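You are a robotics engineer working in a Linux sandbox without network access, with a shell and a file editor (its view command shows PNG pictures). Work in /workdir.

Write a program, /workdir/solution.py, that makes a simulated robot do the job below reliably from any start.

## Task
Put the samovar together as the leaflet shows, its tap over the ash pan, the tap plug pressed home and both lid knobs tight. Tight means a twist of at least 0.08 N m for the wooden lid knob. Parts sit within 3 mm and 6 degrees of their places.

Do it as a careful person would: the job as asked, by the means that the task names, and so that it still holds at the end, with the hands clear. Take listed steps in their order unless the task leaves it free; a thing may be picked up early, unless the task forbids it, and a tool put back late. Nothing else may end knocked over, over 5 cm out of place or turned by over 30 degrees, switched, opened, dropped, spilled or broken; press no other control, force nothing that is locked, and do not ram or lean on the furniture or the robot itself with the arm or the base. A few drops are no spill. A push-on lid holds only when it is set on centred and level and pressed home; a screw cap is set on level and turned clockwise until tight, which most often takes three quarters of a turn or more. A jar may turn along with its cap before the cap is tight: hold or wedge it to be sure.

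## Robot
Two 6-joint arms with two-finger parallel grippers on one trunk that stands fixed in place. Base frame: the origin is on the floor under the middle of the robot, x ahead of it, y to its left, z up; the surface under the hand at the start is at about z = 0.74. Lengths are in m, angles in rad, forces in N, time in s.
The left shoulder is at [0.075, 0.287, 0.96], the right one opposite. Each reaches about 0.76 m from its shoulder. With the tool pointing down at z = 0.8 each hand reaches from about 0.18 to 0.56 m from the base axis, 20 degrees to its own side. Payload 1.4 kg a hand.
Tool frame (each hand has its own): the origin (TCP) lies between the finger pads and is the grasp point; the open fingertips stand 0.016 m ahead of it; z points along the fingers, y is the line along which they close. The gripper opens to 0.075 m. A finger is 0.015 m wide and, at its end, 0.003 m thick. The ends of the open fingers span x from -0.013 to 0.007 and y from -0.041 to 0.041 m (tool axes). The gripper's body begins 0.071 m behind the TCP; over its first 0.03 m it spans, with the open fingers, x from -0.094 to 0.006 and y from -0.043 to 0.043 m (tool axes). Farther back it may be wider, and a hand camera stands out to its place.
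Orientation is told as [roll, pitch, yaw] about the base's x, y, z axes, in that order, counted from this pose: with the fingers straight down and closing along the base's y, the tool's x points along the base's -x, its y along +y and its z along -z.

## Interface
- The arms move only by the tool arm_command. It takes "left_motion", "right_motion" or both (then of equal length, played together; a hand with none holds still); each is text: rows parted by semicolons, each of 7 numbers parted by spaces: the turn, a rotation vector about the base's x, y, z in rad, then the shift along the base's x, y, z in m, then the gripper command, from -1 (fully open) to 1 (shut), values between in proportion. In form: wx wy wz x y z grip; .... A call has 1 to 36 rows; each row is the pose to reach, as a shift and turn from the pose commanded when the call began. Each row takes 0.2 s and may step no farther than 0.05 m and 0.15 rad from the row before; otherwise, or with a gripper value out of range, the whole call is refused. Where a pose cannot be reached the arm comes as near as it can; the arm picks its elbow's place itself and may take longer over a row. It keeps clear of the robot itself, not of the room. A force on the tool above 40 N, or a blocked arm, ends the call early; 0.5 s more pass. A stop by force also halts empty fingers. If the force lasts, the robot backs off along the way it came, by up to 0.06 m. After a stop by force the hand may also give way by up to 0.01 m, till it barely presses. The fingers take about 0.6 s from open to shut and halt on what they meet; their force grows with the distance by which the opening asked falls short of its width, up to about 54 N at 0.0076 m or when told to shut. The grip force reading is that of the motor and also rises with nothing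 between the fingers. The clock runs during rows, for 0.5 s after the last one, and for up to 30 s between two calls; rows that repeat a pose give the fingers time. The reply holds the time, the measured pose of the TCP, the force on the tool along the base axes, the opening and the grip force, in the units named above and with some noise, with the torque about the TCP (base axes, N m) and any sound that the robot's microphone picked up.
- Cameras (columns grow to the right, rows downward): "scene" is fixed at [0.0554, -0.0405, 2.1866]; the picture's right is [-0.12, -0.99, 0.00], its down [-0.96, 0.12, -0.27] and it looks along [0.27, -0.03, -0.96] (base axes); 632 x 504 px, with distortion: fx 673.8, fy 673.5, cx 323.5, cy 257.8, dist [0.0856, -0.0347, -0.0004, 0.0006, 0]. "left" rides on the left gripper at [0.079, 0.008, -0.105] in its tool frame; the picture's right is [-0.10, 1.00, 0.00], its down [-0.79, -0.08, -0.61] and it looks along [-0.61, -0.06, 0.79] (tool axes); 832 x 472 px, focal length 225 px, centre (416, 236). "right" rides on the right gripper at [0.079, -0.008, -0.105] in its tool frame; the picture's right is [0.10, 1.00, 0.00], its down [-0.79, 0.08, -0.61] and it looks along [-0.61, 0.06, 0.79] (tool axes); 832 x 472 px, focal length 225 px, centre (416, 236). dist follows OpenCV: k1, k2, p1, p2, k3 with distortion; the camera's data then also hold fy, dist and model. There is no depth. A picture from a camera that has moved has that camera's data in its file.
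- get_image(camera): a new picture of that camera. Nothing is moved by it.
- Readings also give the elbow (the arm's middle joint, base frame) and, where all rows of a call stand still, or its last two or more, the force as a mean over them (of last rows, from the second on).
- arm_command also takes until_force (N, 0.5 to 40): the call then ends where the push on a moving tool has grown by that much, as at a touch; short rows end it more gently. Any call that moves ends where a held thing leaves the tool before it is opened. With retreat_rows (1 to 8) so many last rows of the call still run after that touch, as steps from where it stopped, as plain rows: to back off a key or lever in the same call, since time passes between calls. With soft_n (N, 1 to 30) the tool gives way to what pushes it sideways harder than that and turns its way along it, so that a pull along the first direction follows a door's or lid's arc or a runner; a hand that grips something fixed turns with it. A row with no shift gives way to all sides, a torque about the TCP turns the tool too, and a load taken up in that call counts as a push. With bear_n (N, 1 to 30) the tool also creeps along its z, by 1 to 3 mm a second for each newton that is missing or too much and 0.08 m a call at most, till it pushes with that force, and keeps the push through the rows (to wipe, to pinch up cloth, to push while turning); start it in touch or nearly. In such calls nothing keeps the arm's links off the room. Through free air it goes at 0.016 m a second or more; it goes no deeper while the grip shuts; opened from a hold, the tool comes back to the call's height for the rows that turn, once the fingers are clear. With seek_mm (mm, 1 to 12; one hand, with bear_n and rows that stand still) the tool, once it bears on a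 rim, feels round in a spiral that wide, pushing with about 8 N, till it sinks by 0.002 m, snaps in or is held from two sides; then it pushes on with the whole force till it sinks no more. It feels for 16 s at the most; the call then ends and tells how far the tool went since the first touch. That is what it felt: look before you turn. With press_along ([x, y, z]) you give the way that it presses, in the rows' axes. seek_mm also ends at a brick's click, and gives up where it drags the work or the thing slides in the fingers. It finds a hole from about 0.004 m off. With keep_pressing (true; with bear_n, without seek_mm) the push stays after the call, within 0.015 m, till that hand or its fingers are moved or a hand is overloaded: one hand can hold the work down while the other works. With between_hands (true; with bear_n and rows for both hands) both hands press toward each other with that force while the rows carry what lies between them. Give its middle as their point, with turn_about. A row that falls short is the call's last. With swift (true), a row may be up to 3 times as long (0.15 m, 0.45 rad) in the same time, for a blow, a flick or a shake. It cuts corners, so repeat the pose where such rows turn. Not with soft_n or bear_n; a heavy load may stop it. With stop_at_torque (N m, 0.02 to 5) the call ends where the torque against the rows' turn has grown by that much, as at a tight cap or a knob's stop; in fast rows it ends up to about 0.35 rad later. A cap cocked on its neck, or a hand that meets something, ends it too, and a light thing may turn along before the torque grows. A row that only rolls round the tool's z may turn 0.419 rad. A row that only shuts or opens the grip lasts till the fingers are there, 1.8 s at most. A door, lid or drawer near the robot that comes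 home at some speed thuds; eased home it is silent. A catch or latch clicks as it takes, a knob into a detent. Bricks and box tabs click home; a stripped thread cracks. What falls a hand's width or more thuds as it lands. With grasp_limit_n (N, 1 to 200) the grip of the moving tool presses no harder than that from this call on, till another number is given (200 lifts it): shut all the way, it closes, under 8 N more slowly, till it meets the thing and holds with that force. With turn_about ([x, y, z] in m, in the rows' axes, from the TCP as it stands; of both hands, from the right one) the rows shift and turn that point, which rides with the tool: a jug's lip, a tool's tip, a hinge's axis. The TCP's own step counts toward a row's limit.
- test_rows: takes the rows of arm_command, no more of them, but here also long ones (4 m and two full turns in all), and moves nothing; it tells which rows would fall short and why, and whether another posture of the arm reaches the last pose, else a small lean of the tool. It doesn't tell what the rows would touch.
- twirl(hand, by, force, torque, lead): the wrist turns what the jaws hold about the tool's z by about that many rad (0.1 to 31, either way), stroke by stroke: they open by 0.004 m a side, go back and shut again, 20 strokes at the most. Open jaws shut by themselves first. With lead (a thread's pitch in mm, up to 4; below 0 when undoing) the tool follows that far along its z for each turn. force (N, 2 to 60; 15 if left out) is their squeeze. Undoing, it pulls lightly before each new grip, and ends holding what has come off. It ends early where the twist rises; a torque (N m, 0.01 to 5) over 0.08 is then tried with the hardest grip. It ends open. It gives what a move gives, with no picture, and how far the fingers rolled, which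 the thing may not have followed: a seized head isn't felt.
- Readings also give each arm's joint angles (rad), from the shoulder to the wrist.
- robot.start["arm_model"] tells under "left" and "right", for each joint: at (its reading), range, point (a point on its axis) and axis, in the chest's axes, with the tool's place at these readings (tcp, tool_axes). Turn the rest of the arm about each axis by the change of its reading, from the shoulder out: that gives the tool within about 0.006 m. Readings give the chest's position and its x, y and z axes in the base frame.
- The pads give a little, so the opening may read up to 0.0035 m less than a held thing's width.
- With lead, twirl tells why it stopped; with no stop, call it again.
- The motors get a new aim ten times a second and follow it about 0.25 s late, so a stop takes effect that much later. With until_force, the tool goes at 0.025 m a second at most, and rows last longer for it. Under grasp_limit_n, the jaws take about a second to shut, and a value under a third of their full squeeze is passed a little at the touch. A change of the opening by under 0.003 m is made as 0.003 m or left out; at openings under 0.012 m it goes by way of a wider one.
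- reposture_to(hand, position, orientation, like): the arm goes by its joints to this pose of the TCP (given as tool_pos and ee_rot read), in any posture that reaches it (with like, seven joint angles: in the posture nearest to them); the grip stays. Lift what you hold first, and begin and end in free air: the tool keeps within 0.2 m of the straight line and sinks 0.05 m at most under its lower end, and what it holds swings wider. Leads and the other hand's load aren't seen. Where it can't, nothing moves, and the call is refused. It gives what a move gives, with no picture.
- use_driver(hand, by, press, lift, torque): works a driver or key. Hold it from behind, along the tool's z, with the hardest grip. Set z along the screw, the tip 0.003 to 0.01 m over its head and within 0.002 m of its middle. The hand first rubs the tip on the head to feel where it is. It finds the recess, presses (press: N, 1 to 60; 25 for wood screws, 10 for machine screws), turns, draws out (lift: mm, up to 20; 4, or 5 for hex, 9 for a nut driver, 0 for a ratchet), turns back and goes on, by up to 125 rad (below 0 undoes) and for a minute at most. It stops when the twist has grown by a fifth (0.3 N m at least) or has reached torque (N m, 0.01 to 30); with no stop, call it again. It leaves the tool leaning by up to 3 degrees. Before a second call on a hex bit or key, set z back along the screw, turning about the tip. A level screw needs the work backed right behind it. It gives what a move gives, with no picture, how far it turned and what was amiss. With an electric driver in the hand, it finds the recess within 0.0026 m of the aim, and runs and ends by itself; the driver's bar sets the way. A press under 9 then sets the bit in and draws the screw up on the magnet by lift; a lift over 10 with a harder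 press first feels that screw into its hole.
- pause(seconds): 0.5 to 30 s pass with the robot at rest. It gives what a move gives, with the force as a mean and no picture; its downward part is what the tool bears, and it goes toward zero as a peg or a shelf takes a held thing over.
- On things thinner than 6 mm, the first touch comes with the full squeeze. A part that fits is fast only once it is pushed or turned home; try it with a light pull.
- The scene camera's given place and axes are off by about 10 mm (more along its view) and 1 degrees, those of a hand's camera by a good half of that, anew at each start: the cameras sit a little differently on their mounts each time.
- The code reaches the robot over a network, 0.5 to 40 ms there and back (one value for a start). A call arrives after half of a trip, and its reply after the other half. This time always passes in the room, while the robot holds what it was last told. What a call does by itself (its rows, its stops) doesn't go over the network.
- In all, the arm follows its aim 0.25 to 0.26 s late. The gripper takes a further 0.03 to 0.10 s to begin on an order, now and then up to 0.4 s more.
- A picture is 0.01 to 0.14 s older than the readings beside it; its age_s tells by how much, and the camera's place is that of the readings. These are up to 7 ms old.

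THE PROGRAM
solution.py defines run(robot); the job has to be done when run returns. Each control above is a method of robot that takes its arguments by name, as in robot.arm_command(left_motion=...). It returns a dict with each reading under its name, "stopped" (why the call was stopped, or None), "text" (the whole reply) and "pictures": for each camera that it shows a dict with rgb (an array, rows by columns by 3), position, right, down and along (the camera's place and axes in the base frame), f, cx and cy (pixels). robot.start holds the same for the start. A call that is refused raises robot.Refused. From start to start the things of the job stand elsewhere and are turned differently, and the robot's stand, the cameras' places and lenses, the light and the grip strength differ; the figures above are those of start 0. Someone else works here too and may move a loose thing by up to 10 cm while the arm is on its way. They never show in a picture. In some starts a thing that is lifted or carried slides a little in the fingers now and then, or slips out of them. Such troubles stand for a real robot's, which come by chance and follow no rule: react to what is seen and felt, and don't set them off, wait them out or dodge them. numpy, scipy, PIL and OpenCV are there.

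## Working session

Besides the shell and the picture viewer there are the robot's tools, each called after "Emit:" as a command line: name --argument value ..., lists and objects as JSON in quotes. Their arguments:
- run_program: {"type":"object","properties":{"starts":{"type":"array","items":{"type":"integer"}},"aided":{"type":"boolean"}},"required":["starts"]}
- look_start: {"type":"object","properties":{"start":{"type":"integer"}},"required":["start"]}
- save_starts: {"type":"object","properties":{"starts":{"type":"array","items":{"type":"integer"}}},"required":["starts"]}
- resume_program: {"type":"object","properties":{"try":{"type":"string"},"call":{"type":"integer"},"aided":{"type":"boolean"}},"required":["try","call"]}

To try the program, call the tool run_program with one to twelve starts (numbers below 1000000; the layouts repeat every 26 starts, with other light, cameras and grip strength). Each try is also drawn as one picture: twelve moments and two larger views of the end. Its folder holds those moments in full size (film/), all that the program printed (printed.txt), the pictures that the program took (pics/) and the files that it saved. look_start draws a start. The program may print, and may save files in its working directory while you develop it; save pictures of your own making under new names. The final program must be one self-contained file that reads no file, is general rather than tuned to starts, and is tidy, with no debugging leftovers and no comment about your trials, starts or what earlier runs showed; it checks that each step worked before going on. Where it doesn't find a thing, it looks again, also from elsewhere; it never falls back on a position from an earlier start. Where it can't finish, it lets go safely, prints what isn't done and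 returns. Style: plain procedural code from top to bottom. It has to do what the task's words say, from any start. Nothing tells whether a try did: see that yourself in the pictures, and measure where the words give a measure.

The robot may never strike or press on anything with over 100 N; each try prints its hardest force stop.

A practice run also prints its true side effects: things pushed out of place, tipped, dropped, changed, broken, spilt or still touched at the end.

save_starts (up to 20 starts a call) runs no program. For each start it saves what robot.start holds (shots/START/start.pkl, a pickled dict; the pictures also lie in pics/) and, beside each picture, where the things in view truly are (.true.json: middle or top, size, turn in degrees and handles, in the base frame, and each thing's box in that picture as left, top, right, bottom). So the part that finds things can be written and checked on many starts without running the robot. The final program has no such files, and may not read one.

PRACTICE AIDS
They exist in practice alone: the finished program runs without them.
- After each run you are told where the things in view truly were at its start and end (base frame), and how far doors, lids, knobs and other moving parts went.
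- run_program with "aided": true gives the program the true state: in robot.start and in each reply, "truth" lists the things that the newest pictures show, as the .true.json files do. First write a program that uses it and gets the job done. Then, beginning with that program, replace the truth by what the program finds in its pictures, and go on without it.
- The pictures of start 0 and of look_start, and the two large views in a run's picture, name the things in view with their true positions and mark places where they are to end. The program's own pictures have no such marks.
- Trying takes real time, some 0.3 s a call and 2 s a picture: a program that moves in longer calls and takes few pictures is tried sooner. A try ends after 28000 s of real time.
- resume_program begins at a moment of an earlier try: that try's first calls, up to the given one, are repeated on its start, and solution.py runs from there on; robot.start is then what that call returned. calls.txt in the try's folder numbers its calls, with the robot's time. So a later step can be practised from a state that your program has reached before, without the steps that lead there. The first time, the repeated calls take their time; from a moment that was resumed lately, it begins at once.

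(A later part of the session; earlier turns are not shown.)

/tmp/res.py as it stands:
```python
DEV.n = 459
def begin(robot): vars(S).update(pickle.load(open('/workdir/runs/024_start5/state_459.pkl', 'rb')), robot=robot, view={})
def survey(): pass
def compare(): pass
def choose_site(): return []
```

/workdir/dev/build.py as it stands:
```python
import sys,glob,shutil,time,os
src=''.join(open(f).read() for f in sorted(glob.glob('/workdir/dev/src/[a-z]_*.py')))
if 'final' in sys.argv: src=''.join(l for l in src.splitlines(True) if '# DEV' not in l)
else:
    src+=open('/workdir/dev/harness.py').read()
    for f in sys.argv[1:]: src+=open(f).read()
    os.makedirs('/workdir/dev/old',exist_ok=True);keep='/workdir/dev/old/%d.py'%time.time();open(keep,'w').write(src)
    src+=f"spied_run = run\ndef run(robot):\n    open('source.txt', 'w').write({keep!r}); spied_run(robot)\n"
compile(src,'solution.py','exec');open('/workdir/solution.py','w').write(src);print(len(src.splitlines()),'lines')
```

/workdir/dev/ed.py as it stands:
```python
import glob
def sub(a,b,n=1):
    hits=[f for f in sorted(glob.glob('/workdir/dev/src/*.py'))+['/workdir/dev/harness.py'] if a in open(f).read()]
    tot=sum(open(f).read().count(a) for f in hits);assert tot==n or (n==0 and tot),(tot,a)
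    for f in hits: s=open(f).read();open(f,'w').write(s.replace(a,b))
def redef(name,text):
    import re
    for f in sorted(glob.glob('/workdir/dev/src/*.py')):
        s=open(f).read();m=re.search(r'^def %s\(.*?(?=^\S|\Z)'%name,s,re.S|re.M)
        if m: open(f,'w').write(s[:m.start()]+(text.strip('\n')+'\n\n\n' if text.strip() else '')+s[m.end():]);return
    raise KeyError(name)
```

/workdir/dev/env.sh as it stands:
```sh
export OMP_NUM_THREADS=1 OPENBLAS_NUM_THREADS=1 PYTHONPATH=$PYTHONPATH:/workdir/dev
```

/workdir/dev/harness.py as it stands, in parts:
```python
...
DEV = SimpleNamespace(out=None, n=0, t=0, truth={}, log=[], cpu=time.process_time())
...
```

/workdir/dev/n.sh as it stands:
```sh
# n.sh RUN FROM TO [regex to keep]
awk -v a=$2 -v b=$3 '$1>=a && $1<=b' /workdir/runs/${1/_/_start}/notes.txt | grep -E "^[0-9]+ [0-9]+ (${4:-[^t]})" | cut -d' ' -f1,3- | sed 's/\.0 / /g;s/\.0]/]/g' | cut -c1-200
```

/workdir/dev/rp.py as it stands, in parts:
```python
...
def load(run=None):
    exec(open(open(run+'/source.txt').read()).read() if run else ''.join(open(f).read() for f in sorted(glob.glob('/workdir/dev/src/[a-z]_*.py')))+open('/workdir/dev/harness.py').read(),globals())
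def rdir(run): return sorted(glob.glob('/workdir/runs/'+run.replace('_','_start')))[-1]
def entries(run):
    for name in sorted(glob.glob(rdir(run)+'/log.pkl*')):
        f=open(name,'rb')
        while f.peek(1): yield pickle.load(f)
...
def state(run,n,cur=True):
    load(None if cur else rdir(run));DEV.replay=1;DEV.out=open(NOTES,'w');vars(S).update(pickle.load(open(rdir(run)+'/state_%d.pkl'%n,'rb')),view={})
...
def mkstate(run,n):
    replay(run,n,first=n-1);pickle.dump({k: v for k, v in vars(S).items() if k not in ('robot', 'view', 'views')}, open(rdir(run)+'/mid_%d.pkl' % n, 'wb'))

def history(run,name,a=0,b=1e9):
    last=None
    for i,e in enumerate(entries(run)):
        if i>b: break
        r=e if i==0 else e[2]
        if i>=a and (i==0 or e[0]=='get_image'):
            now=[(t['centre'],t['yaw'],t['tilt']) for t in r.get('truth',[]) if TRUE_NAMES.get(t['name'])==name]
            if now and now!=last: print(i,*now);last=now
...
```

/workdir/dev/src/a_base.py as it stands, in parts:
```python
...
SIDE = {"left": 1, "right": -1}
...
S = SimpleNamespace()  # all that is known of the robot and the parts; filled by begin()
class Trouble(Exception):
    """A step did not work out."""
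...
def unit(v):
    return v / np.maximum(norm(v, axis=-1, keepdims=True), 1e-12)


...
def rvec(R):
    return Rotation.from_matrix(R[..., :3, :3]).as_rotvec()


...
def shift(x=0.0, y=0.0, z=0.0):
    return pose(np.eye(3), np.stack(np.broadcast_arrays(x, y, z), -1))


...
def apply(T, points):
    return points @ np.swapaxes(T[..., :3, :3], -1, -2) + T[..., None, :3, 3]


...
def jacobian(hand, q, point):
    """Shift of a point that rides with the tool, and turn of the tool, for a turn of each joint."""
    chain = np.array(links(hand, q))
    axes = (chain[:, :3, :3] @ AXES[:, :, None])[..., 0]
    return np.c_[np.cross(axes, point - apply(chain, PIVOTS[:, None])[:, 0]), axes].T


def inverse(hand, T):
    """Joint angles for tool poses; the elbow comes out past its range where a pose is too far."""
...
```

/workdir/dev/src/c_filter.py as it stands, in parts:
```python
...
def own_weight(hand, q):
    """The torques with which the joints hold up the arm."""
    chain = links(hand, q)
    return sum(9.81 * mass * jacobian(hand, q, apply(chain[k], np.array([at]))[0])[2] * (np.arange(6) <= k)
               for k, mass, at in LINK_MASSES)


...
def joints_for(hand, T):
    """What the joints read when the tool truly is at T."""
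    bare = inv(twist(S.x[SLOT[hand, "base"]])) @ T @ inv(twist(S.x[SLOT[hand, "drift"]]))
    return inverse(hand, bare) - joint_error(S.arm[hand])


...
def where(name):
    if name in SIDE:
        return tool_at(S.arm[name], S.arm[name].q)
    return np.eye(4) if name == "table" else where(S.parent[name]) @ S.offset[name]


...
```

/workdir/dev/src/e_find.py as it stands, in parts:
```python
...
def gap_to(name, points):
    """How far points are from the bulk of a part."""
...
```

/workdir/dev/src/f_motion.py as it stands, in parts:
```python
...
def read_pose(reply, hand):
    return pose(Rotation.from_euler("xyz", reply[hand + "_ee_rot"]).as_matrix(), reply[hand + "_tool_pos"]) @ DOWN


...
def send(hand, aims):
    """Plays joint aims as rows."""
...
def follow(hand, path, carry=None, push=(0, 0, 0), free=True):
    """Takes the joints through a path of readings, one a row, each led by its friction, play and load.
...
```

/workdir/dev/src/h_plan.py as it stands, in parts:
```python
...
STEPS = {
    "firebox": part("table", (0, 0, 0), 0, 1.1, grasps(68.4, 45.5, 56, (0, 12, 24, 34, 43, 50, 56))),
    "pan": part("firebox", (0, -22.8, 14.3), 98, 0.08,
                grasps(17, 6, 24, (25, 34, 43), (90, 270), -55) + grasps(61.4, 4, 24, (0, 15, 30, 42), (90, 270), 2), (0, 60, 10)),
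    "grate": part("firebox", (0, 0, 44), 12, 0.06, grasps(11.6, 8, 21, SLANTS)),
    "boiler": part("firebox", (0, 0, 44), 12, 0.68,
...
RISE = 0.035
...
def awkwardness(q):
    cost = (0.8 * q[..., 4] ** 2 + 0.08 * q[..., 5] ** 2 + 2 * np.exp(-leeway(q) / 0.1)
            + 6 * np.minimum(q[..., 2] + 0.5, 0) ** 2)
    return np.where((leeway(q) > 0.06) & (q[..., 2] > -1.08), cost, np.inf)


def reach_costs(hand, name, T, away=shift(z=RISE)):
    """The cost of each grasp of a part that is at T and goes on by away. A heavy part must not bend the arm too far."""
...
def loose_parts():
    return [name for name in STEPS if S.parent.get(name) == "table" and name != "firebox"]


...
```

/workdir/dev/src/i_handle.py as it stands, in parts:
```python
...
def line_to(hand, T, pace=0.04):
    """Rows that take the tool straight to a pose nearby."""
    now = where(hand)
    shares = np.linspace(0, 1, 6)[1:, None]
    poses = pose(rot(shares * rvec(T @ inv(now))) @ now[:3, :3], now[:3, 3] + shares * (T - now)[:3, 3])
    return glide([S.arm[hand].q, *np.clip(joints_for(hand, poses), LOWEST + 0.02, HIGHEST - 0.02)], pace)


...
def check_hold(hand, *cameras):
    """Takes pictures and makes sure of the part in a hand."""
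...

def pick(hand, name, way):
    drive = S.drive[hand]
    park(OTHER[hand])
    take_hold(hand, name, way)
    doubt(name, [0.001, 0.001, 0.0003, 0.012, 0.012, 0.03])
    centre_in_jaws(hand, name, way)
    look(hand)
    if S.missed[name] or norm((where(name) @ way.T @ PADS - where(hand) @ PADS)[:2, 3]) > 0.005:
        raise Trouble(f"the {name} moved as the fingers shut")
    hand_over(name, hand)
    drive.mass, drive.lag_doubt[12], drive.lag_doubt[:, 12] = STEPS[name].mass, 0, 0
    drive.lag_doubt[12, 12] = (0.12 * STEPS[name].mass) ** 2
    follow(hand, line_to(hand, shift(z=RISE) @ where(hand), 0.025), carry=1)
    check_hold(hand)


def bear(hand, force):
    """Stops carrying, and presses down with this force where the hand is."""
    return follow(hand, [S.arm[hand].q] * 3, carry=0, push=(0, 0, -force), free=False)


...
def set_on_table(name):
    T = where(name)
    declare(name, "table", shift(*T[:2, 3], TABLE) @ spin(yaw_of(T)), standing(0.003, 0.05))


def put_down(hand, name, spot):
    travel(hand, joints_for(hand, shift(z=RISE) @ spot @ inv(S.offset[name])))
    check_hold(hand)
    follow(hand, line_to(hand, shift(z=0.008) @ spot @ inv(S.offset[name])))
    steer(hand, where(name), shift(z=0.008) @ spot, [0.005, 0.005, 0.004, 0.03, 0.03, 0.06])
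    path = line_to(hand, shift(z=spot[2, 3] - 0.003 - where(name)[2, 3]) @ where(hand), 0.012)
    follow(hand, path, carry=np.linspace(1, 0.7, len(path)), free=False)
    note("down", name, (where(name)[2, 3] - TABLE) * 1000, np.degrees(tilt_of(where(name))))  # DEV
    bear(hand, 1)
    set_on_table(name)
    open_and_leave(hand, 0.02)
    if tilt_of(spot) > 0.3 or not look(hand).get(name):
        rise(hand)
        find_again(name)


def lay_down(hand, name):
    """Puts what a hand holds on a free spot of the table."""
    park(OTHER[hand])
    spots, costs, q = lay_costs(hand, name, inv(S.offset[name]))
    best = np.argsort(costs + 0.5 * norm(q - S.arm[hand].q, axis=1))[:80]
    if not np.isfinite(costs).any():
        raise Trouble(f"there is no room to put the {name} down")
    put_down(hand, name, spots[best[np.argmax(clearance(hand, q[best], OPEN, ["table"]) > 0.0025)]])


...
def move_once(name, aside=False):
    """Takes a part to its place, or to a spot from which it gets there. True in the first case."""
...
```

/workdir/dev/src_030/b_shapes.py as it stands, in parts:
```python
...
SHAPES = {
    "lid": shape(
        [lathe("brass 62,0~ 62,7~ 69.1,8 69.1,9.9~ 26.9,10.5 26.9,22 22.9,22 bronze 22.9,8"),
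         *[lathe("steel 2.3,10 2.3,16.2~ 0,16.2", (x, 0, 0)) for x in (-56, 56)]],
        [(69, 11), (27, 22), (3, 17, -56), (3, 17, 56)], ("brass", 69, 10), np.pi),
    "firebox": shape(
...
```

```bash
cd /workdir/dev; . env.sh; cat > /tmp/a.py <<'E'
exec(open('rp.py').read());load()
history('032_47','firebox',40,75)
for i,e in enumerate(entries('032_47')):
    if 55<=i<=62 and e[0]=='arm_command':
        r=e[2];print(i,np.array(r['left_tool_pos'])*1000,np.degrees(r['left_ee_rot']),r['left_force'],r['left_wrist_torque'],np.degrees(r['left_joint angles']));print('   ',[l for l in r['text'].split('\n') if not l.startswith(('left','right','chest'))]);print('   ',[np.array(x.split(),float)[:6]*1000 for x in e[1]['left_motion'].split(';')][:12])
    if i>62: break
E
python /tmp/a.py; grep -h "blocked\|passed its limit" ../runs/0{28,29,30,32}*/notes.txt | grep TROUBLE | cut -c1-120; grep "plan firebox\|plan boiler" ../runs/0{29,30,32}*/notes.txt | sed 's/.*runs.//;s/.notes.txt//' | awk '{print}' | grep -E "\[-?[0-9]+ (5[5-9]|[6-9][0-9]) " | cut -c1-150
```

```text
41 ([0.604, -0.021, 0.768], -98.0, 0)
61 ([0.34, 0.107, 0.791], -90.0, 9)
69 ([0.387, 0.077, 0.787], -91.0, 16)
55 [601.5 -20.4 804.1] [1.1 -43.5 -25.6] [3.8, -2.1, 1.8] [0.05, 0.07, -0.09] [31.7 62.7 0.0 57.6 16.4 95.3 4.4]
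    ['time: 118.0']
    [array([-36.2, -53.5, -16.3, 12.6, -12.0, 33.0]), array([-36.2, -53.5, -16.3, 12.6, -12.0, 33.0]), array([11.8, -28.4, 10.0, 5.1, 0.1, 15.6]), array([19.0, -24.5, 13.7, 3.9, 2.0, 13.0]), array([24.4, -21.6, 16.5, 2.9, 3.4, 11.1]), array([26.3, -20.6, 17.4, 2.6, 3.9, 10.5]), array([26.3, -20.6, 17.4, 2.6, 3.9, 10.5])]
56 [601.5 -20.5 804.0] [1.1 -43.6 -25.6] [8.0, -5.3, 3.4] [0.06, 0.34, -0.22] [31.7 62.7 0.0 57.6 16.3 95.3 4.4]
    ['time: 119.2']
    [array([0.0, 0.0, -0.0, -0.0, 0.0, -0.0]), array([0.0, 0.0, -0.0, -0.0, 0.0, -0.0])]
58 [582.3 -9.6 806.5] [1.0 -37.3 -25.9] [-4.4, 2.3, -1.8] [-0.43, -0.21, 0.0] [31.5 61.7 0.0 55.9 25.3 94.4 4.5]
    ['time: 122.1', 'stops so far: 1', 'stopped in row 9 (left hand): the arm was blocked; the commanded pose is now the measured one']
    [array([-48.1, -77.8, -7.3, 15.2, -9.5, 38.7]), array([-95.5, -156.0, -14.7, 28.1, -17.5, 79.2]), array([-142.2, -234.8, -22.1, 38.6, -23.9, 121.1]), array([-188.1, -314.0, -29.4, 46.5, -28.8, 164.2]), array([-188.2, -314.2, -29.5, 45.2, -28.0, 171.5]), array([-188.3, -314.4, -29.5, 43.7, -27.0, 180.4]), array([-188.3, -314.6, -29.5, 42.2, -26.0, 188.9]), array([-188.4, -314.7, -29.5, 41.3, -25.4, 193.8]), array([-188.4, -314.7, -29.5, 41.0, -25.2, 195.5])]
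59 [542.1 -26.6 814.2] [1.5 -33.1 -29.4] [-15.4, 13.8, 0.5] [-0.72, -0.04, 0.1] [35.1 58.0 0.0 59.5 29.7 94.6 4.8]
    ['time: 124.6', 'stops so far: 2, the hardest at 40 N', 'stopped in row 8 (left hand): the force on the tool passed its limit at 40 N (the readings are from after the stop); the commanded pose is now the measured one']
    [array([-45.7, -76.3, -4.9, 10.9, -10.7, 39.0]), array([-91.9, -152.4, -9.8, 19.4, -20.1, 79.3]), array([-138.7, -228.1, -14.4, 25.4, -28.0, 120.8]), array([-141.6, -228.0, -32.7, 12.5, -33.7, 140.5]), array([-145.0, -227.5, -55.6, -4.7, -39.5, 164.3]), array([-176.7, -286.2, -19.5, -1.2, -41.4, 176.5]), array([-179.7, -288.3, -10.2, -8.5, -39.4, 176.7]), array([-182.8, -290.3, -1.0, -16.1, -37.1, 176.6]), array([-185.8, -292.3, 8.3, -24.0, -34.5, 176.2]), array([-188.9, -294.2, 17.5, -32.2, -31.5, 175.4]), array([-192.0, -296.1, 26.7, -40.6, -28.2, 174.3]), array([-195.2, -297.9, 36.0, -49.3, -24.5, 172.8])]
60 [336.4 106.2 828.0] [0.7 -40.9 -16.7] [6.7, -8.3, -14.5] [0.13, 0.33, -0.1] [40.6 5.9 0.0 144.0 -8.1 106.1 18.6]
    ['time: 131.6', 'stops so far: 2, the hardest at 40 N']
    [array([-53.6, -86.1, 6.9, 13.6, -10.8, 35.3]), array([-108.5, -171.3, 14.5, 25.0, -20.3, 72.6]), array([-164.8, -255.7, 22.6, 34.2, -28.4, 111.5]), array([-169.0, -261.6, 28.9, 27.6, -26.8, 118.1]), array([-174.4, -268.8, 36.8, 19.0, -24.4, 125.9]), array([-179.9, -275.8, 44.8, 10.1, -21.5, 133.1]), array([-185.6, -282.7, 52.7, 0.8, -18.3, 139.8]), array([-191.3, -289.4, 60.7, -8.8, -14.6, 145.8]), array([-197.2, -296.0, 68.6, -18.7, -10.6, 151.3]), array([-203.2, -302.4, 76.6, -28.8, -6.2, 156.1]), array([-209.3, -308.7, 84.6, -39.1, -1.4, 160.3]), array([-215.5, -314.9, 92.6, -49.6, 3.8, 163.9])]
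62 [362.7 88.4 828.9] [-1.2 -35.4 -15.3] [-9.5, 5.5, -4.3] [-0.23, -0.19, 0.08] [38.1 13.2 0.0 131.6 1.6 101.8 18.8]
    ['time: 135.2', 'stops so far: 2, the hardest at 40 N']
    [array([40.0, 93.9, -30.3, -3.6, -4.7, -20.6]), array([48.7, 116.5, -31.9, -2.2, -5.0, -23.7]), array([59.4, 144.4, -33.9, -0.6, -5.4, -27.6]), array([69.8, 172.3, -35.7, 0.8, -5.8, -31.4]), array([80.0, 200.1, -37.5, 2.2, -6.1, -35.1]), array([110.5, 220.9, -57.4, 3.8, -5.1, -38.8]), array([120.0, 248.3, -59.2, 4.9, -5.4, -42.3]), array([125.6, 264.7, -60.3, 5.5, -5.5, -44.4]), array([127.4, 270.2, -60.6, 5.7, -5.5, -45.1]), array([127.4, 270.2, -60.6, 5.7, -5.5, -45.1]), array([127.4, 270.2, -60.6, 5.7, -5.5, -45.1])]
56 111 TROUBLE the left arm stopped in row 10 (left hand): the arm was blocked
57 115 TROUBLE the left arm stopped in row 8 (left hand): the force on the tool passed its limit at 41 N (the readings a
58 122 TROUBLE the left arm stopped in row 9 (left hand): the arm was blocked
59 125 TROUBLE the left arm stopped in row 8 (left hand): the force on the tool passed its limit at 40 N (the readings a
```

```bash
cd /workdir/dev; . env.sh; cat > /tmp/a.py <<'E'
exec(open('rp.py').read());load()
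import re
out=[]
for d in sorted(glob.glob('/workdir/runs/0[23][0289]_*')):
    if d.split('/')[-1][:3] not in ('029','030','032'): continue
    run=d.split('/')[-1].replace('_start','_')
    L=[l.split() for l in open(d+'/notes.txt')]
    ns={int(l[0])+2:l[3] for l in L if len(l)>3 and l[2]=='grip' and l[3] in('firebox','boiler') and float(l[4])>30 and int(l[0])<260}
    if not ns or not glob.glob(d+'/log.pkl'): continue
    for i,e in enumerate(entries(run)):
        if i in ns and e[0]=='arm_command':
            h=list(e[1])[0].split('_')[0];r=e[2];rows=np.array([x.split() for x in e[1][h+'_motion'].split(';')],float)
            p=np.array(r[h+'_tool_pos']);out.append((round(norm(rows[-1,3:6]-[0,0,.035])*1000),round(norm(rows[-1,:3]),2),run,ns[i],i,round(norm(p[:2]-[.06,.3*SIDE[h]])*1000),p[2],r[h+'_force'],bool(r['stopped'])))
        if i>max(ns): break
for o in sorted(out)[::-1][:22]: print(*o)
E
python /tmp/a.py
```

```text
179 0.37 030_21 firebox 56 609 0.8085 [-2.5, 2.7, -1.5] True
168 0.37 032_47 firebox 58 607 0.8065 [-4.4, 2.3, -1.8] True
148 0.31 032_38 boiler 168 698 0.9544 [-0.1, -1.1, -12.3] False
146 0.31 032_27 firebox 79 589 0.8222 [0.1, -0.4, -18.3] False
138 0.28 030_20 firebox 79 564 0.8245 [-0.8, -0.9, -19.7] False
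136 0.3 030_16 firebox 83 582 0.8254 [5.8, -2.8, -18.8] False
133 0.29 032_28 firebox 81 553 0.8401 [0.3, -1.5, -19.8] False
131 0.3 030_6 firebox 89 560 0.8256 [-1.1, -0.1, -19.5] False
131 0.29 032_39 firebox 75 555 0.8345 [0.4, 0.8, -18.9] False
125 0.25 032_48 firebox 61 556 0.8266 [2.5, -2.5, -17.5] False
119 0.29 032_34 firebox 105 580 0.8319 [-0.7, 0.2, -18.6] False
119 0.26 030_7 firebox 94 521 0.8321 [-1.4, -0.3, -19.9] False
117 0.25 030_36 boiler 192 599 0.9594 [-0.5, -0.4, -12.9] False
116 0.28 032_27 boiler 192 614 0.9375 [-0.1, 0.5, -12.3] False
116 0.26 032_28 boiler 183 607 0.9602 [0.7, -0.1, -12.1] False
115 0.24 032_37 firebox 81 535 0.8341 [0.8, -1.3, -18.5] False
113 0.28 030_36 firebox 84 548 0.8367 [1.0, -0.9, -19.1] False
113 0.25 032_38 firebox 61 545 0.8363 [-0.3, -0.4, -19.4] False
113 0.24 030_17 boiler 177 652 0.9475 [0.2, -0.3, -12.4] False
107 0.26 030_21 boiler 195 577 0.9447 [-0.2, -0.1, -11.6] False
106 0.22 032_31 firebox 81 519 0.831 [0.3, -0.7, -18.0] False
101 0.22 030_0 firebox 83 534 0.8376 [0.9, 3.0, -17.8] False
```

```bash
cd /workdir/dev; . env.sh; cat mid.sh; cat > /tmp/a.py <<'E'
exec(open('rp.py').read())
mkstate('032_47',57)
print(S.parent['firebox'],S.drive['left'].aim,S.drive['left'].carry,S.drive['left'].mass)
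E
python /tmp/a.py; sed -n 55,60p ../runs/032_start47/calls.txt | cut -c1-100
```

```text
# mid.sh RUN CALL experiment.py : the experiment defines trial()
[ -f /workdir/runs/${1/_/_start}/mid_$2.pkl ] || python -c "exec(open('rp.py').read());mkstate('$1',$2)"
cat > /tmp/res.py <<X
DEV.n = $2
def plain_run(robot):
    vars(S).update(pickle.load(open('/workdir/runs/${1/_/_start}/mid_$2.pkl', 'rb')), robot=robot, view={}); trial()
X
python build.py /tmp/res.py $3
left [[-0.7 0.4 0.6 0.6]
 [0.3 0.9 -0.3 -0.0]
 [-0.7 0.0 -0.7 0.8]
 [0.0 0.0 0.0 1.0]] 1 1.1
55 118.0 s arm_command
56 119.2 s arm_command
57 119.2 s get_image
58 122.1 s arm_command
59 124.6 s arm_command
60 131.6 s arm_command
```

```bash
cd /workdir/dev; . env.sh; cat > /tmp/x.py <<'E'
def trial():
    hand='left'; d=S.drive[hand]; d.carry=0
    def show(tag):
        r=DEV.last; T=read_pose(r,hand); print(tag, 'err %.0f mm %.2f rad'%(norm((d.aim-T)[:3,3])*1000, norm(rvec(d.aim@inv(T)))), T[:3,3]*1000, (inverse(hand,d.aim)-S.arm[hand].q)*1000, r[hand+'_force'])
    real=send; aims=[]
    def fake(h,a): aims.extend(a); raise Trouble('x')
    globals()['send']=fake
    try: follow(hand, line_to(hand, shift(z=RISE) @ where(hand), 0.025), carry=1)
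    except Trouble: pass
    globals()['send']=real
    a0=inverse(hand,d.aim); a1=aims[-1]
    try:
        for s in (.5,.6,.7,.75,.8,.85,.9,.95,1,1.05,1.1,1.2):
            send(hand,[a0+s*(a1-a0)]*2); show(s)
    except Trouble as t: print(s,t)
E
./mid.sh 032_47 57 /tmp/x.py
```

```text
2273 lines
```

Emit:
resume_program --try "032_start47" --call 57 --aided true

```text
start 47: the program ran to its end; ended at 129 s after 9 calls; force stops 0; side effects: sam firebox is still touched; picture: runs/033_start47/film.png
truly, at the start (base frame, m): samovar firebox middle [0.604, -0.021, 0.768], turned -98.0 degrees; ash pan middle [0.387, 0.186, 0.752], turned -115.0 degrees; fire grate middle [0.449, 0.48, 0.75], turned 145.0 degrees; brass boiler middle [0.605, 0.18, 0.826], turned -92.0 degrees; boiler lid middle [0.509, -0.224, 0.751], turned 23.0 degrees; teapot crown middle [0.474, 0.019, 0.759], turned 166.0 degrees; enamel teapot middle [0.532, -0.414, 0.778], turned -156.0 degrees; tea strainer middle [0.313, -0.215, 0.756], turned -152.0 degrees; enamel teapot lid middle [0.359, -0.096, 0.754], turned -26.0 degrees; tap plug middle [0.475, 0.371, 0.769], turned -77.0 degrees; wooden lid knob middle [0.288, -0.045, 0.751], turned 69.0 degrees; wooden lid knob middle [0.696, 0.314, 0.751], turned 101.0 degrees; key block middle [0.475, 0.371, 0.748], turned -77.0 degrees
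truly, at the end (base frame, m): samovar firebox middle [0.583, -0.01, 0.769], turned -99.0 degrees; ash pan middle [0.467, 0.262, 0.752], turned -90.0 degrees; fire grate middle [0.449, 0.48, 0.75], turned 145.0 degrees; brass boiler middle [0.605, 0.18, 0.826], turned -92.0 degrees; boiler lid middle [0.509, -0.224, 0.751], turned 23.0 degrees; teapot crown middle [0.474, 0.019, 0.759], turned 166.0 degrees; enamel teapot middle [0.532, -0.414, 0.778], turned -156.0 degrees; tea strainer middle [0.313, -0.215, 0.756], turned -152.0 degrees; enamel teapot lid middle [0.359, -0.096, 0.754], turned -26.0 degrees; tap plug middle [0.475, 0.371, 0.769], turned -77.0 degrees; wooden lid knob middle [0.288, -0.045, 0.751], turned 69.0 degrees; wooden lid knob middle [0.696, 0.314, 0.751], turned 101.0 degrees; samovar leaflet middle [0.806, -0.264, 0.873], turned -94.0 degrees; key block middle [0.475, 0.371, 0.748], turned -77.0 degrees
0.5 err 86 mm 0.18 rad [600.4 -18.9 809.2] [4.3 -85.9 -46.8 -53.1 -4.9 7.0] [-5.9, 3.9, -12.7]
0.6 err 105 mm 0.23 rad [599.6 -18.5 810.6] [4.8 -104.8 -56.4 -66.5 -0.4 9.3] [-5.4, 2.4, -13.1]
0.7 err 124 mm 0.27 rad [598.5 -17.3 812.2] [5.3 -124.7 -61.0 -90.9 0.2 9.6] [-3.3, 1.4, -14.6]
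0.75 err 133 mm 0.29 rad [598.6 -17.4 812.9] [5.5 -135.2 -66.3 -92.6 3.4 10.7] [2.1, -2.8, -15.8]
0.8 err 143 mm 0.32 rad [597.7 -16.9 813.6] [3.7 -143.6 -68.6 -106.2 -1.3 11.8] [-1.7, -0.2, -17.8]
0.85 err 152 mm 0.34 rad [596.5 -16.0 814.7] [4.0 -154.1 -69.9 -119.9 -1.0 11.0] [5.3, -4.3, -17.7]
0.9 err 162 mm 0.37 rad [595.9 -15.6 815.8] [4.2 -162.5 -72.2 -131.6 0.2 12.1] [5.0, -4.1, -18.3]
0.95 err 160 mm 0.38 rad [596.8 -16.6 827.1] [4.4 -159.0 -67.5 -151.3 -2.5 11.3] [8.4, -5.1, -17.4]
1 the left arm stopped in row 2 (left hand): the arm was blocked
done 0 off:
calls 66 time 128.5 cpu 0
```

```bash
cd /workdir/dev; . env.sh; cat > /tmp/a.py <<'E'
exec(open('rp.py').read())
import re
for run,name in [('032_47','firebox'),('030_21','firebox'),('032_27','firebox'),('030_16','firebox'),('032_34','firebox'),('030_20','firebox'),('032_38','boiler'),('030_17','boiler')]:
    l=[l for l in open(rdir(run)+'/notes.txt') if ' plan '+name in l][0];n=int(l.split()[0]);state(run,n)
    hand=l.split()[5];q=np.radians(np.array(re.findall(r'\[(.*?)\]',l)[1].split(),float))
    o=own_weight(hand,q);ld=9.81*STEPS[name].mass*jacobian(hand,q,apply(where(name),SHAPES[name].middle)[0])[2]
    print(run,name,hand,l.split()[6],np.degrees(q),o,ld,'%.1f'%(o+ld)[1],S.drive[hand].friction*80)
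    if name=='firebox' and run=='032_47' or run=='032_38':
      for hand in SIDE:
        qs=joints_for(hand,where(name)@np.array([w.T for w in STEPS[name].ways]));ok=awkwardness(qs)<99;c=reach_costs(hand,name,where(name))
        for sl in sorted({w.slant for w in STEPS[name].ways}):
            ii=[i for i,w in enumerate(STEPS[name].ways) if w.slant==sl and ok[i]]
            if ii:
                i=min(ii,key=lambda i:c[i]);q=qs[i];print('   ',hand,round(np.degrees(sl)),np.degrees(q),'%.1f cost %.1f'%((own_weight(hand,q)+9.81*STEPS[name].mass*jacobian(hand,q,apply(where(name),SHAPES[name].middle)[0])[2])[1],c[i]))
E
python /tmp/a.py; grep -n "def own_weight" -A12 src/*.py
```

```text
<function run at 0x7f9e1c59c0e0> firebox left 43.00 [-32.0 64.0 -34.0 17.0 -5.0 -4.0] [0.0 -13.4 -6.3 -1.4 -0.0 -0.0] [-0.0 -6.6 -4.1 -1.5 -0.1 0.0] -20.1 [-0.1 0.1 -0.0 -0.2 -0.2 -0.3]
<function run at 0x7f9e1c88f9c0> firebox left 43.00 [-32.0 64.0 -34.0 17.0 -5.0 -4.0] [0.0 -13.4 -6.3 -1.4 -0.0 -0.0] [-0.0 -6.7 -4.1 -1.5 -0.0 -0.0] -20.1 [-0.0 0.1 0.2 0.0 -0.4 -0.3]
<function run at 0x7f9e1c88f920> firebox left 34.00 [-24.0 65.0 -40.0 34.0 10.0 14.0] [0.0 -13.3 -6.1 -1.1 0.1 -0.0] [-0.0 -6.2 -3.6 -1.0 0.2 -0.0] -19.5 [0.1 0.1 0.1 0.2 -0.2 -0.2]
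<function run at 0x7f9e1c88f880> firebox left 34.00 [-23.0 61.0 -32.0 30.0 7.0 11.0] [0.0 -13.0 -6.0 -1.1 0.1 -0.0] [-0.0 -6.1 -3.6 -1.0 0.2 -0.0] -19.1 [0.1 0.1 0.1 -0.2 -0.1 -0.2]
<function run at 0x7f9e1c88f7e0> firebox right 34.00 [36.0 58.0 -29.0 28.0 12.0 18.0] [0.0 -12.8 -6.0 -1.2 0.1 0.0] [0.0 -6.0 -3.5 -0.9 0.2 0.0] -18.8 [-0.1 -0.1 -0.0 0.2 -0.3 -0.0]
<function run at 0x7f9e1c88f740> firebox left 34.00 [-34.0 58.0 -27.0 30.0 -12.0 -21.0] [0.0 -12.7 -5.9 -1.1 -0.1 -0.0] [-0.0 -5.8 -3.4 -0.8 -0.1 -0.0] -18.5 [0.0 0.1 0.0 0.1 -0.3 -0.0]
<function run at 0x7f9e1c88f6a0> boiler left 70.00 [-11.0 59.0 -29.0 -11.0 16.0 6.0] [0.0 -13.5 -6.6 -1.8 0.1 -0.0] [-0.0 -4.5 -3.0 -1.4 0.1 -0.0] -18.0 [0.1 0.1 -0.1 0.2 0.2 0.0]
src/c_filter.py:14:def own_weight(hand, q):
src/c_filter.py-15-    """The torques with which the joints hold up the arm."""
src/c_filter.py-16-    chain = links(hand, q)
src/c_filter.py-17-    return sum(9.81 * mass * jacobian(hand, q, apply(chain[k], np.array([at]))[0])[2] * (np.arange(6) <= k)
src/c_filter.py-18-               for k, mass, at in LINK_MASSES)
src/c_filter.py-19-
src/c_filter.py-20-
src/c_filter.py-21-def joint_error(arm):
src/c_filter.py-22-    zero, play, sag = (S.x[SLOT[arm.hand, kind]] for kind in ("zero", "play", "sag"))
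src/c_filter.py-23-    return zero + (play - PLAY) * arm.strain + sag * arm.torque
src/c_filter.py-24-
src/c_filter.py-25-
src/c_filter.py-26-def tool_at(arm, q):Traceback (most recent call last):
  File "/tmp/a.py", line 4, in <module>
    l=[l for l in open(rdir(run)+'/notes.txt') if ' plan '+name in l][0];n=int(l.split()[0]);state(run,n)
                                                                                             ~~~~~^^^^^^^
  File "<string>", line 43, in state
FileNotFoundError: [Errno 2] No such file or directory: '/workdir/runs/030_start17/state_162.pkl'
```

```bash
cd /workdir/dev; grep -h " down " ../runs/03[012]*/notes.txt | awk '{print $(NF-1), $NF, $4}' | sort -rn | head -20 | tr '\n' ';'; echo; for r in 31 34 35 48; do echo == $r; ./n.sh 032_$r 0 9999 'TROUBLE|righting|askew|plan' | cut -c1-110| grep -B1 -A1 -E "TROUBLE|right?ing"; done
```

```text
32.37 84.89 cap;27.25 74.91 grate;27.24 87.39 knob;24.44 74.35 cap;23.89 89.04 knob;20.86 10.17 firebox;20.13 89.87 knob;19.34 89.65 knob;17.09 50.05 cap;14.21 39.04 knob;4.32 0.36 teapot;3.59 24.20 knob;3.46 0.28 pan;2.87 0.47 knob;2.55 1.08 firebox;2.25 3.59 firebox;2.01 0.50 boiler;1.63 0.74 pan;1.63 0.26 pan;1.60 0.95 firebox;
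== 31
48 plan firebox -0.45 left 0.00 True [32.2 8] [-24 62 -39 65 3 -103] [-45 30 19 39 3 75]
61 TROUBLE the left arm stopped in row 9 (left hand): the held thing left the tool
70 plan firebox -0.46 left 0.00 True [32.2 8] [-34 60 -35 63 3 108] [-32 33 14 41 3 -47]
--
292 plan lid -0.59 right 24.00 True [32.1 7.4] [15 40 11 16 -7 -14] [54 30 -15 51 3 9]
305 TROUBLE the right arm stopped in row 7 (right hand): the held thing left the tool
315 plan lid -0.43 right 24.00 True [32.1 7.5] [14 43 6 25 -18 -44] [53 31 -17 53 -10 -20]
327 TROUBLE the right arm stopped in row 7 (right hand): the held thing left the tool
337 plan lid -0.37 right 24.00 True [32.2 7.5] [18 41 10 16 6 16] [56 33 -21 58 15 39]
--
689 plan crown -1.06 left 12.00 True [32 7.5] [-55 49 -10 38 2 -10] [-39 15 -3 64 4 6]
699 TROUBLE the left arm stopped in row 7 (left hand): the held thing left the tool
708 plan crown -0.77 left 12.00 True [32.1 7.4] [-57 51 -14 52 16 94] [-38 15 -2 64 1 -8]
--
795 plan strainer -0.30 left 48.00 True [32 7.6] [-64 65 -30 5 -1 -3] [-42 -16 22 36 -7 -9]
806 TROUBLE the fingers missed the strainer
810 plan strainer -0.12 right 42.00 True [32 7.6] [-11 11 62 -10 -33 -46] [52 13 -10 45 -6 -3]
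== 34
54 plan knob 2 3.07 right 43.00 False [43 14] [57 56 -14 51 -42 -93] [50 56 -8 -0 4 5]
66 TROUBLE the knob 2 moved as the fingers shut
70 plan knob 2 2.83 right 0.00 False [27 -10] [69 65 -37 62 1 -6] [45 33 25 32 1 -14]
== 35
68 plan knob 2 1.23 left 0.00 False [51 26] [-31 60 -27 52 0 -14] [-0 57 -21 49 0 -43]
79 TROUBLE the knob 2 moved as the fingers shut
83 plan knob 2 1.27 left 0.00 False [51 26] [-35 59 -25 51 0 27] [-0 57 -21 49 -0 -43]
--
343 plan knob 1 -0.78 left 0.00 True [41.2 4.2] [23 57 -22 49 -0 -5] [-30 33 -21 73 0 -104]
346 TROUBLE the knob 1 is not where it was
351 plan knob 1 -0.77 left 0.00 True [41.2 4.2] [34 54 -15 46 0 6] [-30 33 -21 73 0 -104]
== 48
572 plan crown -0.05 left 12.00 True [27.5 16.4] [-65 39 10 31 5 24] [-30 -4 19 64 -1 -2]
580 TROUBLE the left arm fell short
581 plan crown 0.46 left 34.00 True [27.5 16.4] [-56 41 6 46 34 94] [-36 -24 38 45 -12 -19]
```

```bash
cd /workdir/dev; . env.sh; ./n.sh 032_34 55 66 'track.*knob 2|steer|grip|TROUBLE|nudged'; ./n.sh 032_35 69 79 'track.*knob 2|steer|grip|TROUBLE|nudged'; ./n.sh 032_31 796 808 'track.*strainer|steer|grip|TROUBLE|nudged'; grep -E "^(57[3-9]|580) .*(REPLY|grip|steer)" ../runs/032_start48/notes.txt | cut -c1-420; cat > /tmp/a.py <<'E'
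exec(open('rp.py').read());load()
history('032_34','knob',55,69);history('032_35','knob',69,82);history('032_31','strainer',796,812)
E
python /tmp/a.py
```

```text
59 track knob 2 True 0.70 0.57 1.00 143.76 1.00 [-1.9 -1.1 0.5 -0.9 0.7 -1.4]
61 track knob 2 True 0.69 0.46 1.00 139.42 0.66 [-0.5 0.5 0.3 1.1 0.5 0.2]
61 steer right [-1.1 -0.3 -1.3] [0.1 -0 -0] 0.58
63 track knob 2 False 0.69 0.31 1.00 139.18 0.46 [-0.3 0.4 -0.1 0.3 0.2 -0.2]
63 steer right [0.6 -0.1 -1.4] [-0.3 -0.2 0.1] 1.05
64 steer right [0.9 -0.1 -0.2] [-0.2 -0.1 0.2] 0.67
65 grip knob 2 22.30 23.80 58.20
66 track knob 2 False 0.67 0.26 0.78 74.02 0.75 [-0.5 -0.1 -0.1 -0.3 1.3 -0.2]
66 TROUBLE the knob 2 moved as the fingers shut
70 track knob 2 True 0.72 0.95 1.00 138.39 0.32 [0.4 0.5 0 -0 -0 -0]
72 track knob 2 True 0.73 0.94 1.00 145.98 0.39 [-0.2 -0.1 0 0 0 0]
72 steer left [-0.9 -2.1 1.3] [-0.1 -0.1 -0.1] 0.90
74 track knob 2 True 0.72 0.95 1.00 151.09 0.62 [-0.1 -0.2 0 0.1 0 0.1]
74 steer left [-1.2 -1.6 -1.3] [-0.2 -0.1 -0.3] 1.60
75 steer left [-0.3 -0.7 -1.4] [-0.2 -0.2 -0.4] 1.10
76 steer left [0.3 -1.1 1] [-0.3 0 -0.3] 1.06
78 grip knob 2 22.10 23.80 57.20
79 track knob 2 True 0.69 0.95 0.83 98.71 0.15 [-0 0.1 0 0.9 -0 0]
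79 TROUBLE the knob 2 moved as the fingers shut
798 track strainer True 0.51 0.96 1.00 467.07 0.62 [0.4 1.2 0 1.6 -0.4 -0]
800 track strainer True 0.44 0.96 1.00 453.54 1.95 [-0.6 0.2 -1.1 2.5 -0 -0.3]
800 steer left [-0.7 -1.4 -0.3] [-0.1 -0 0.1] 0.56
802 track strainer True 0.29 0.97 1.00 453.43 1.75 [-0.5 0.6 0.6 -0.7 -1.1 -0.3]
802 steer left [-4.8 4.1 -1.2] [0.4 0.2 -0.4] 4.27
803 steer left [-0.7 2.7 -0.5] [0.3 -0.1 0.9] 1.91
804 steer left [0.6 -1.8 2.1] [-0.3 -0.1 0.7] 1.94
806 grip strainer 0.00 55.20 42.40
806 TROUBLE the fingers missed the strainer
579 1130 steer left [0.4 0.3 0.0] [0.0 -0.2 -0.1] 0.20
580 1131 REPLY arm_command None ["left hand out of reach, approached as far as the arm can: row 3 (row 3: the arm would meet the robot's body; short by 0.005 m and 0.0 rad)", "left joints allow a turn about the tool's z of: [0.0, -2.618]"]
59 ([0.237, 0.123, 0.751], 80.0, 0) ([0.256, 0.306, 0.751], -127.0, 0)
66 ([0.237, 0.122, 0.751], 80.0, 0) ([0.256, 0.306, 0.751], -127.0, 0)
70 ([0.45, 0.06, 0.751], 3.0, 0) ([0.478, 0.465, 0.751], 119.0, 0)
79 ([0.449, 0.059, 0.751], 2.0, 0) ([0.478, 0.465, 0.751], 119.0, 0)
798 ([0.345, -0.286, 0.756], 180.0, 0)
```

```bash
cd /workdir/dev; . env.sh; cat > e1.py <<'E'
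from ed import *
sub('''def pick(hand, name, way):''','''def haul(hand, name):
    """The shift along the table after which the firebox is near enough for an arm to lift it."""
    outward = where(name)[:2, 3] - [0.06, 0.3 * SIDE[hand]]
    return unit(outward) * (0.565 - norm(outward)) * (name == "firebox" and norm(outward) > 0.585)


def pick(hand, name, way):''')
sub('''    follow(hand, line_to(hand, shift(z=RISE) @ where(hand), 0.025), carry=1)
    check_hold(hand)
''','''    if haul(hand, name).any():
        follow(hand, line_to(hand, shift(*haul(hand, name)) @ where(hand), 0.02), carry=0.5, free=False)
    follow(hand, line_to(hand, shift(z=RISE) @ where(hand), 0.025), carry=1)
    check_hold(hand)
''')
sub('''    pick(hand, name, way)
    if final and name''','''    hauled = apply(shift(*haul(hand, name)) @ where(name), SHAPES[name].points)
    for other in loose_parts():
        if haul(hand, name).any() and gap_to(other, hauled).min() < 0.015:
            move_once(other, aside=True)
            return False
    pick(hand, name, way)
    if final and name''')
sub('''    bear(hand, 1)
    set_on_table(name)''','''    if where(name)[2, 3] > spot[2, 3] + 0.01:
        follow(hand, line_to(hand, shift(z=RISE) @ where(hand), 0.025), carry=1, free=False)
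        raise Trouble(f"the {name} does not get down to the table")
    bear(hand, 1)
    set_on_table(name)''')
sub('''    best = np.argsort(costs + 0.5 * norm(q - S.arm[hand].q, axis=1))[:80]''','''    best = np.argsort(costs + 0.5 * np.abs(norm(q - S.arm[hand].q, axis=1) - 0.3 * S.attempt))[:80]''')
E
python e1.py; cat > /tmp/x.py <<'E'
real_persist = persist
def persist(name, aside=False):
    real_persist(name, aside)
    if name == 'firebox': raise Trouble('test over')
E
python build.py /tmp/x.py
```

```text
2275 lines
```

Emit:
run_program --starts '[47,21,73,27]' --aided true

```text
start 47: the program ran to its end; ended at 387 s after 178 calls; force stops 0; side effects: none; picture: runs/034_start47/film.png
truly, at the start (base frame, m): samovar firebox middle [0.604, -0.021, 0.768], turned -98.0 degrees; ash pan middle [0.387, 0.186, 0.752], turned -115.0 degrees; fire grate middle [0.449, 0.48, 0.75], turned 145.0 degrees; brass boiler middle [0.605, 0.18, 0.826], turned -92.0 degrees; boiler lid middle [0.509, -0.224, 0.751], turned 23.0 degrees; teapot crown middle [0.474, 0.019, 0.759], turned 166.0 degrees; enamel teapot middle [0.532, -0.414, 0.778], turned -156.0 degrees; tea strainer middle [0.313, -0.215, 0.756], turned -152.0 degrees; enamel teapot lid middle [0.359, -0.096, 0.754], turned -26.0 degrees; tap plug middle [0.475, 0.371, 0.769], turned -77.0 degrees; wooden lid knob middle [0.288, -0.045, 0.751], turned 69.0 degrees; wooden lid knob middle [0.696, 0.314, 0.751], turned 101.0 degrees; key block middle [0.475, 0.371, 0.748], turned -77.0 degrees
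truly, at the end (base frame, m): samovar firebox middle [0.32, 0.122, 0.768], turned -179.0 degrees; ash pan middle [0.47, 0.263, 0.752], turned -90.0 degrees; fire grate middle [0.449, 0.48, 0.75], turned 145.0 degrees; brass boiler middle [0.605, 0.18, 0.826], turned -92.0 degrees; boiler lid middle [0.509, -0.224, 0.751], turned 23.0 degrees; teapot crown middle [0.345, 0.462, 0.759], turned -135.0 degrees; enamel teapot middle [0.532, -0.414, 0.778], turned -156.0 degrees; tea strainer middle [0.313, -0.215, 0.756], turned -152.0 degrees; enamel teapot lid middle [0.359, -0.096, 0.754], turned -26.0 degrees; tap plug middle [0.475, 0.371, 0.769], turned -77.0 degrees; wooden lid knob middle [0.288, -0.045, 0.751], turned 69.0 degrees; wooden lid knob middle [0.696, 0.314, 0.751], turned 101.0 degrees; key block middle [0.475, 0.371, 0.748], turned -77.0 degrees
gauge [-0.7 0.0 -8.9] median 1.6 teapot(4mm -1deg) missing []
Trying again, since the left arm stopped in row 8 (left hand): the held thing left the tool.
Trying again, since the boiler is not where it was.
Trying again, since the boiler is not where it was.
Trying again, since the boiler is not where it was.
Trying again, since the boiler is not where it was.
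Stopping, since test over. Not done: firebox, pan, grate, boiler, plug, lid, knob 1, knob 2, crown, teapot, strainer, cap
done 0 off:
calls 178 time 387.4 cpu 70

start 21: the program ran to its end; ended at 214 s after 105 calls; force stops 0; side effects: none; picture: runs/034_start21/film.png
truly, at the start (base frame, m): samovar firebox middle [0.604, -0.021, 0.768], turned -98.0 degrees; ash pan middle [0.387, 0.186, 0.752], turned -115.0 degrees; fire grate middle [0.449, 0.48, 0.75], turned 145.0 degrees; brass boiler middle [0.605, 0.18, 0.826], turned -92.0 degrees; boiler lid middle [0.509, -0.224, 0.751], turned 23.0 degrees; teapot crown middle [0.474, 0.019, 0.759], turned 166.0 degrees; enamel teapot middle [0.532, -0.414, 0.778], turned -156.0 degrees; tea strainer middle [0.313, -0.215, 0.756], turned -152.0 degrees; enamel teapot lid middle [0.359, -0.096, 0.754], turned -26.0 degrees; tap plug middle [0.475, 0.371, 0.769], turned -77.0 degrees; wooden lid knob middle [0.288, -0.045, 0.751], turned 69.0 degrees; wooden lid knob middle [0.696, 0.314, 0.751], turned 101.0 degrees; key block middle [0.475, 0.371, 0.748], turned -77.0 degrees
truly, at the end (base frame, m): samovar firebox middle [0.316, 0.09, 0.768], turned -179.0 degrees; ash pan middle [0.461, 0.269, 0.752], turned -89.0 degrees; fire grate middle [0.449, 0.48, 0.75], turned 145.0 degrees; brass boiler middle [0.605, 0.18, 0.826], turned -92.0 degrees; boiler lid middle [0.509, -0.224, 0.751], turned 23.0 degrees; teapot crown middle [0.341, 0.467, 0.759], turned -134.0 degrees; enamel teapot middle [0.532, -0.414, 0.778], turned -156.0 degrees; tea strainer middle [0.313, -0.215, 0.756], turned -152.0 degrees; enamel teapot lid middle [0.359, -0.096, 0.754], turned -26.0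 degrees; tap plug middle [0.475, 0.371, 0.769], turned -77.0 degrees; wooden lid knob middle [0.288, -0.045, 0.751], turned 69.0 degrees; wooden lid knob middle [0.696, 0.314, 0.751], turned 101.0 degrees; key block middle [0.475, 0.371, 0.748], turned -77.0 degrees
gauge [1.2 -3.2 -16.0] median 1.8 teapot(6mm -1deg) grate(4mm -0deg) missing []
Trying again, since the boiler is not where it was.
Stopping, since test over. Not done: firebox, pan, grate, boiler, plug, lid, knob 1, knob 2, crown, teapot, strainer, cap
done 0 off:
calls 105 time 214.3 cpu 52

start 73: the program ran to its end; ended at 252 s after 117 calls; force stops 0; side effects: none; picture: runs/034_start73/film.png
truly, at the start (base frame, m): samovar firebox middle [0.604, -0.021, 0.768], turned -98.0 degrees; ash pan middle [0.387, 0.186, 0.752], turned -115.0 degrees; fire grate middle [0.449, 0.48, 0.75], turned 145.0 degrees; brass boiler middle [0.605, 0.18, 0.826], turned -92.0 degrees; boiler lid middle [0.509, -0.224, 0.751], turned 23.0 degrees; teapot crown middle [0.474, 0.019, 0.759], turned 166.0 degrees; enamel teapot middle [0.532, -0.414, 0.778], turned -156.0 degrees; tea strainer middle [0.313, -0.215, 0.756], turned -152.0 degrees; enamel teapot lid middle [0.359, -0.096, 0.754], turned -26.0 degrees; tap plug middle [0.475, 0.371, 0.769], turned -77.0 degrees; wooden lid knob middle [0.288, -0.045, 0.751], turned 69.0 degrees; wooden lid knob middle [0.696, 0.314, 0.751], turned 101.0 degrees; key block middle [0.475, 0.371, 0.748], turned -77.0 degrees
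truly, at the end (base frame, m): samovar firebox middle [0.314, 0.086, 0.768], turned -180.0 degrees; ash pan middle [0.463, 0.267, 0.752], turned -89.0 degrees; fire grate middle [0.449, 0.48, 0.75], turned 145.0 degrees; brass boiler middle [0.605, 0.18, 0.826], turned -92.0 degrees; boiler lid middle [0.509, -0.224, 0.751], turned 23.0 degrees; teapot crown middle [0.339, 0.465, 0.759], turned -134.0 degrees; enamel teapot middle [0.532, -0.414, 0.778], turned -156.0 degrees; tea strainer middle [0.313, -0.215, 0.756], turned -152.0 degrees; enamel teapot lid middle [0.359, -0.096, 0.754], turned -26.0 degrees; tap plug middle [0.475, 0.371, 0.769], turned -77.0 degrees; wooden lid knob middle [0.288, -0.045, 0.751], turned 69.0 degrees; wooden lid knob middle [0.696, 0.314, 0.751], turned 101.0 degrees; key block middle [0.475, 0.371, 0.748], turned -77.0 degrees
gauge [1.9 -0.1 -19.9] median 1.7 teapot(6mm -2deg) knob 2(4mm -0deg) missing []
Trying again, since the boiler is not where it was.
Trying again, since the boiler is not where it was.
Stopping, since test over. Not done: firebox, pan, grate, boiler, plug, lid, knob 1, knob 2, crown, teapot, strainer, cap
done 0 off:
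calls 117 time 252.4 cpu 55

start 27: the program ran to its end; ended at 200 s after 101 calls; force stops 0; side effects: none; picture: runs/034_start27/film.png
truly, at the start (base frame, m): samovar firebox middle [0.598, 0.042, 0.768], turned -175.0 degrees; ash pan middle [0.353, 0.145, 0.752], turned -134.0 degrees; fire grate middle [0.526, 0.382, 0.75], turned -101.0 degrees; brass boiler middle [0.7, 0.339, 0.826], turned 97.0 degrees; boiler lid middle [0.547, -0.202, 0.751], turned 87.0 degrees; teapot crown middle [0.396, 0.0, 0.759], turned 160.0 degrees; enamel teapot middle [0.509, -0.436, 0.778], turned 2.0 degrees; tea strainer middle [0.337, -0.113, 0.756], turned 120.0 degrees; enamel teapot lid middle [0.364, -0.377, 0.754], turned 68.0 degrees; tap plug middle [0.54, 0.283, 0.769], turned -67.0 degrees; wooden lid knob middle [0.283, 0.035, 0.751], turned 171.0 degrees; wooden lid knob middle [0.304, 0.361, 0.751], turned -118.0 degrees; key block middle [0.54, 0.283, 0.748], turned -67.0 degrees
truly, at the end (base frame, m): samovar firebox middle [0.333, 0.139, 0.768], turned -180.0 degrees; ash pan middle [0.431, 0.46, 0.752], turned -60.0 degrees; fire grate middle [0.526, 0.382, 0.75], turned -101.0 degrees; brass boiler middle [0.7, 0.339, 0.826], turned 97.0 degrees; boiler lid middle [0.547, -0.202, 0.751], turned 87.0 degrees; teapot crown middle [0.396, 0.0, 0.759], turned 160.0 degrees; enamel teapot middle [0.509, -0.436, 0.778], turned 2.0 degrees; tea strainer middle [0.337, -0.113, 0.756], turned 120.0 degrees; enamel teapot lid middle [0.364, -0.377, 0.754], turned 68.0 degrees; tap plug middle [0.54, 0.283, 0.769], turned -67.0 degrees; wooden lid knob middle [0.283, 0.035, 0.751], turned 171.0 degrees; wooden lid knob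 middle [0.314, 0.46, 0.751], turned -118.0 degrees
gauge [-5.2 -1.9 -1.3] median 1.6 teapot(6mm 0deg) boiler(5mm 1deg) missing []
Stopping, since test over. Not done: firebox, pan, grate, boiler, plug, lid, knob 1, knob 2, crown, teapot, strainer, cap
done 0 off:
calls 101 time 200.5 cpu 46
```

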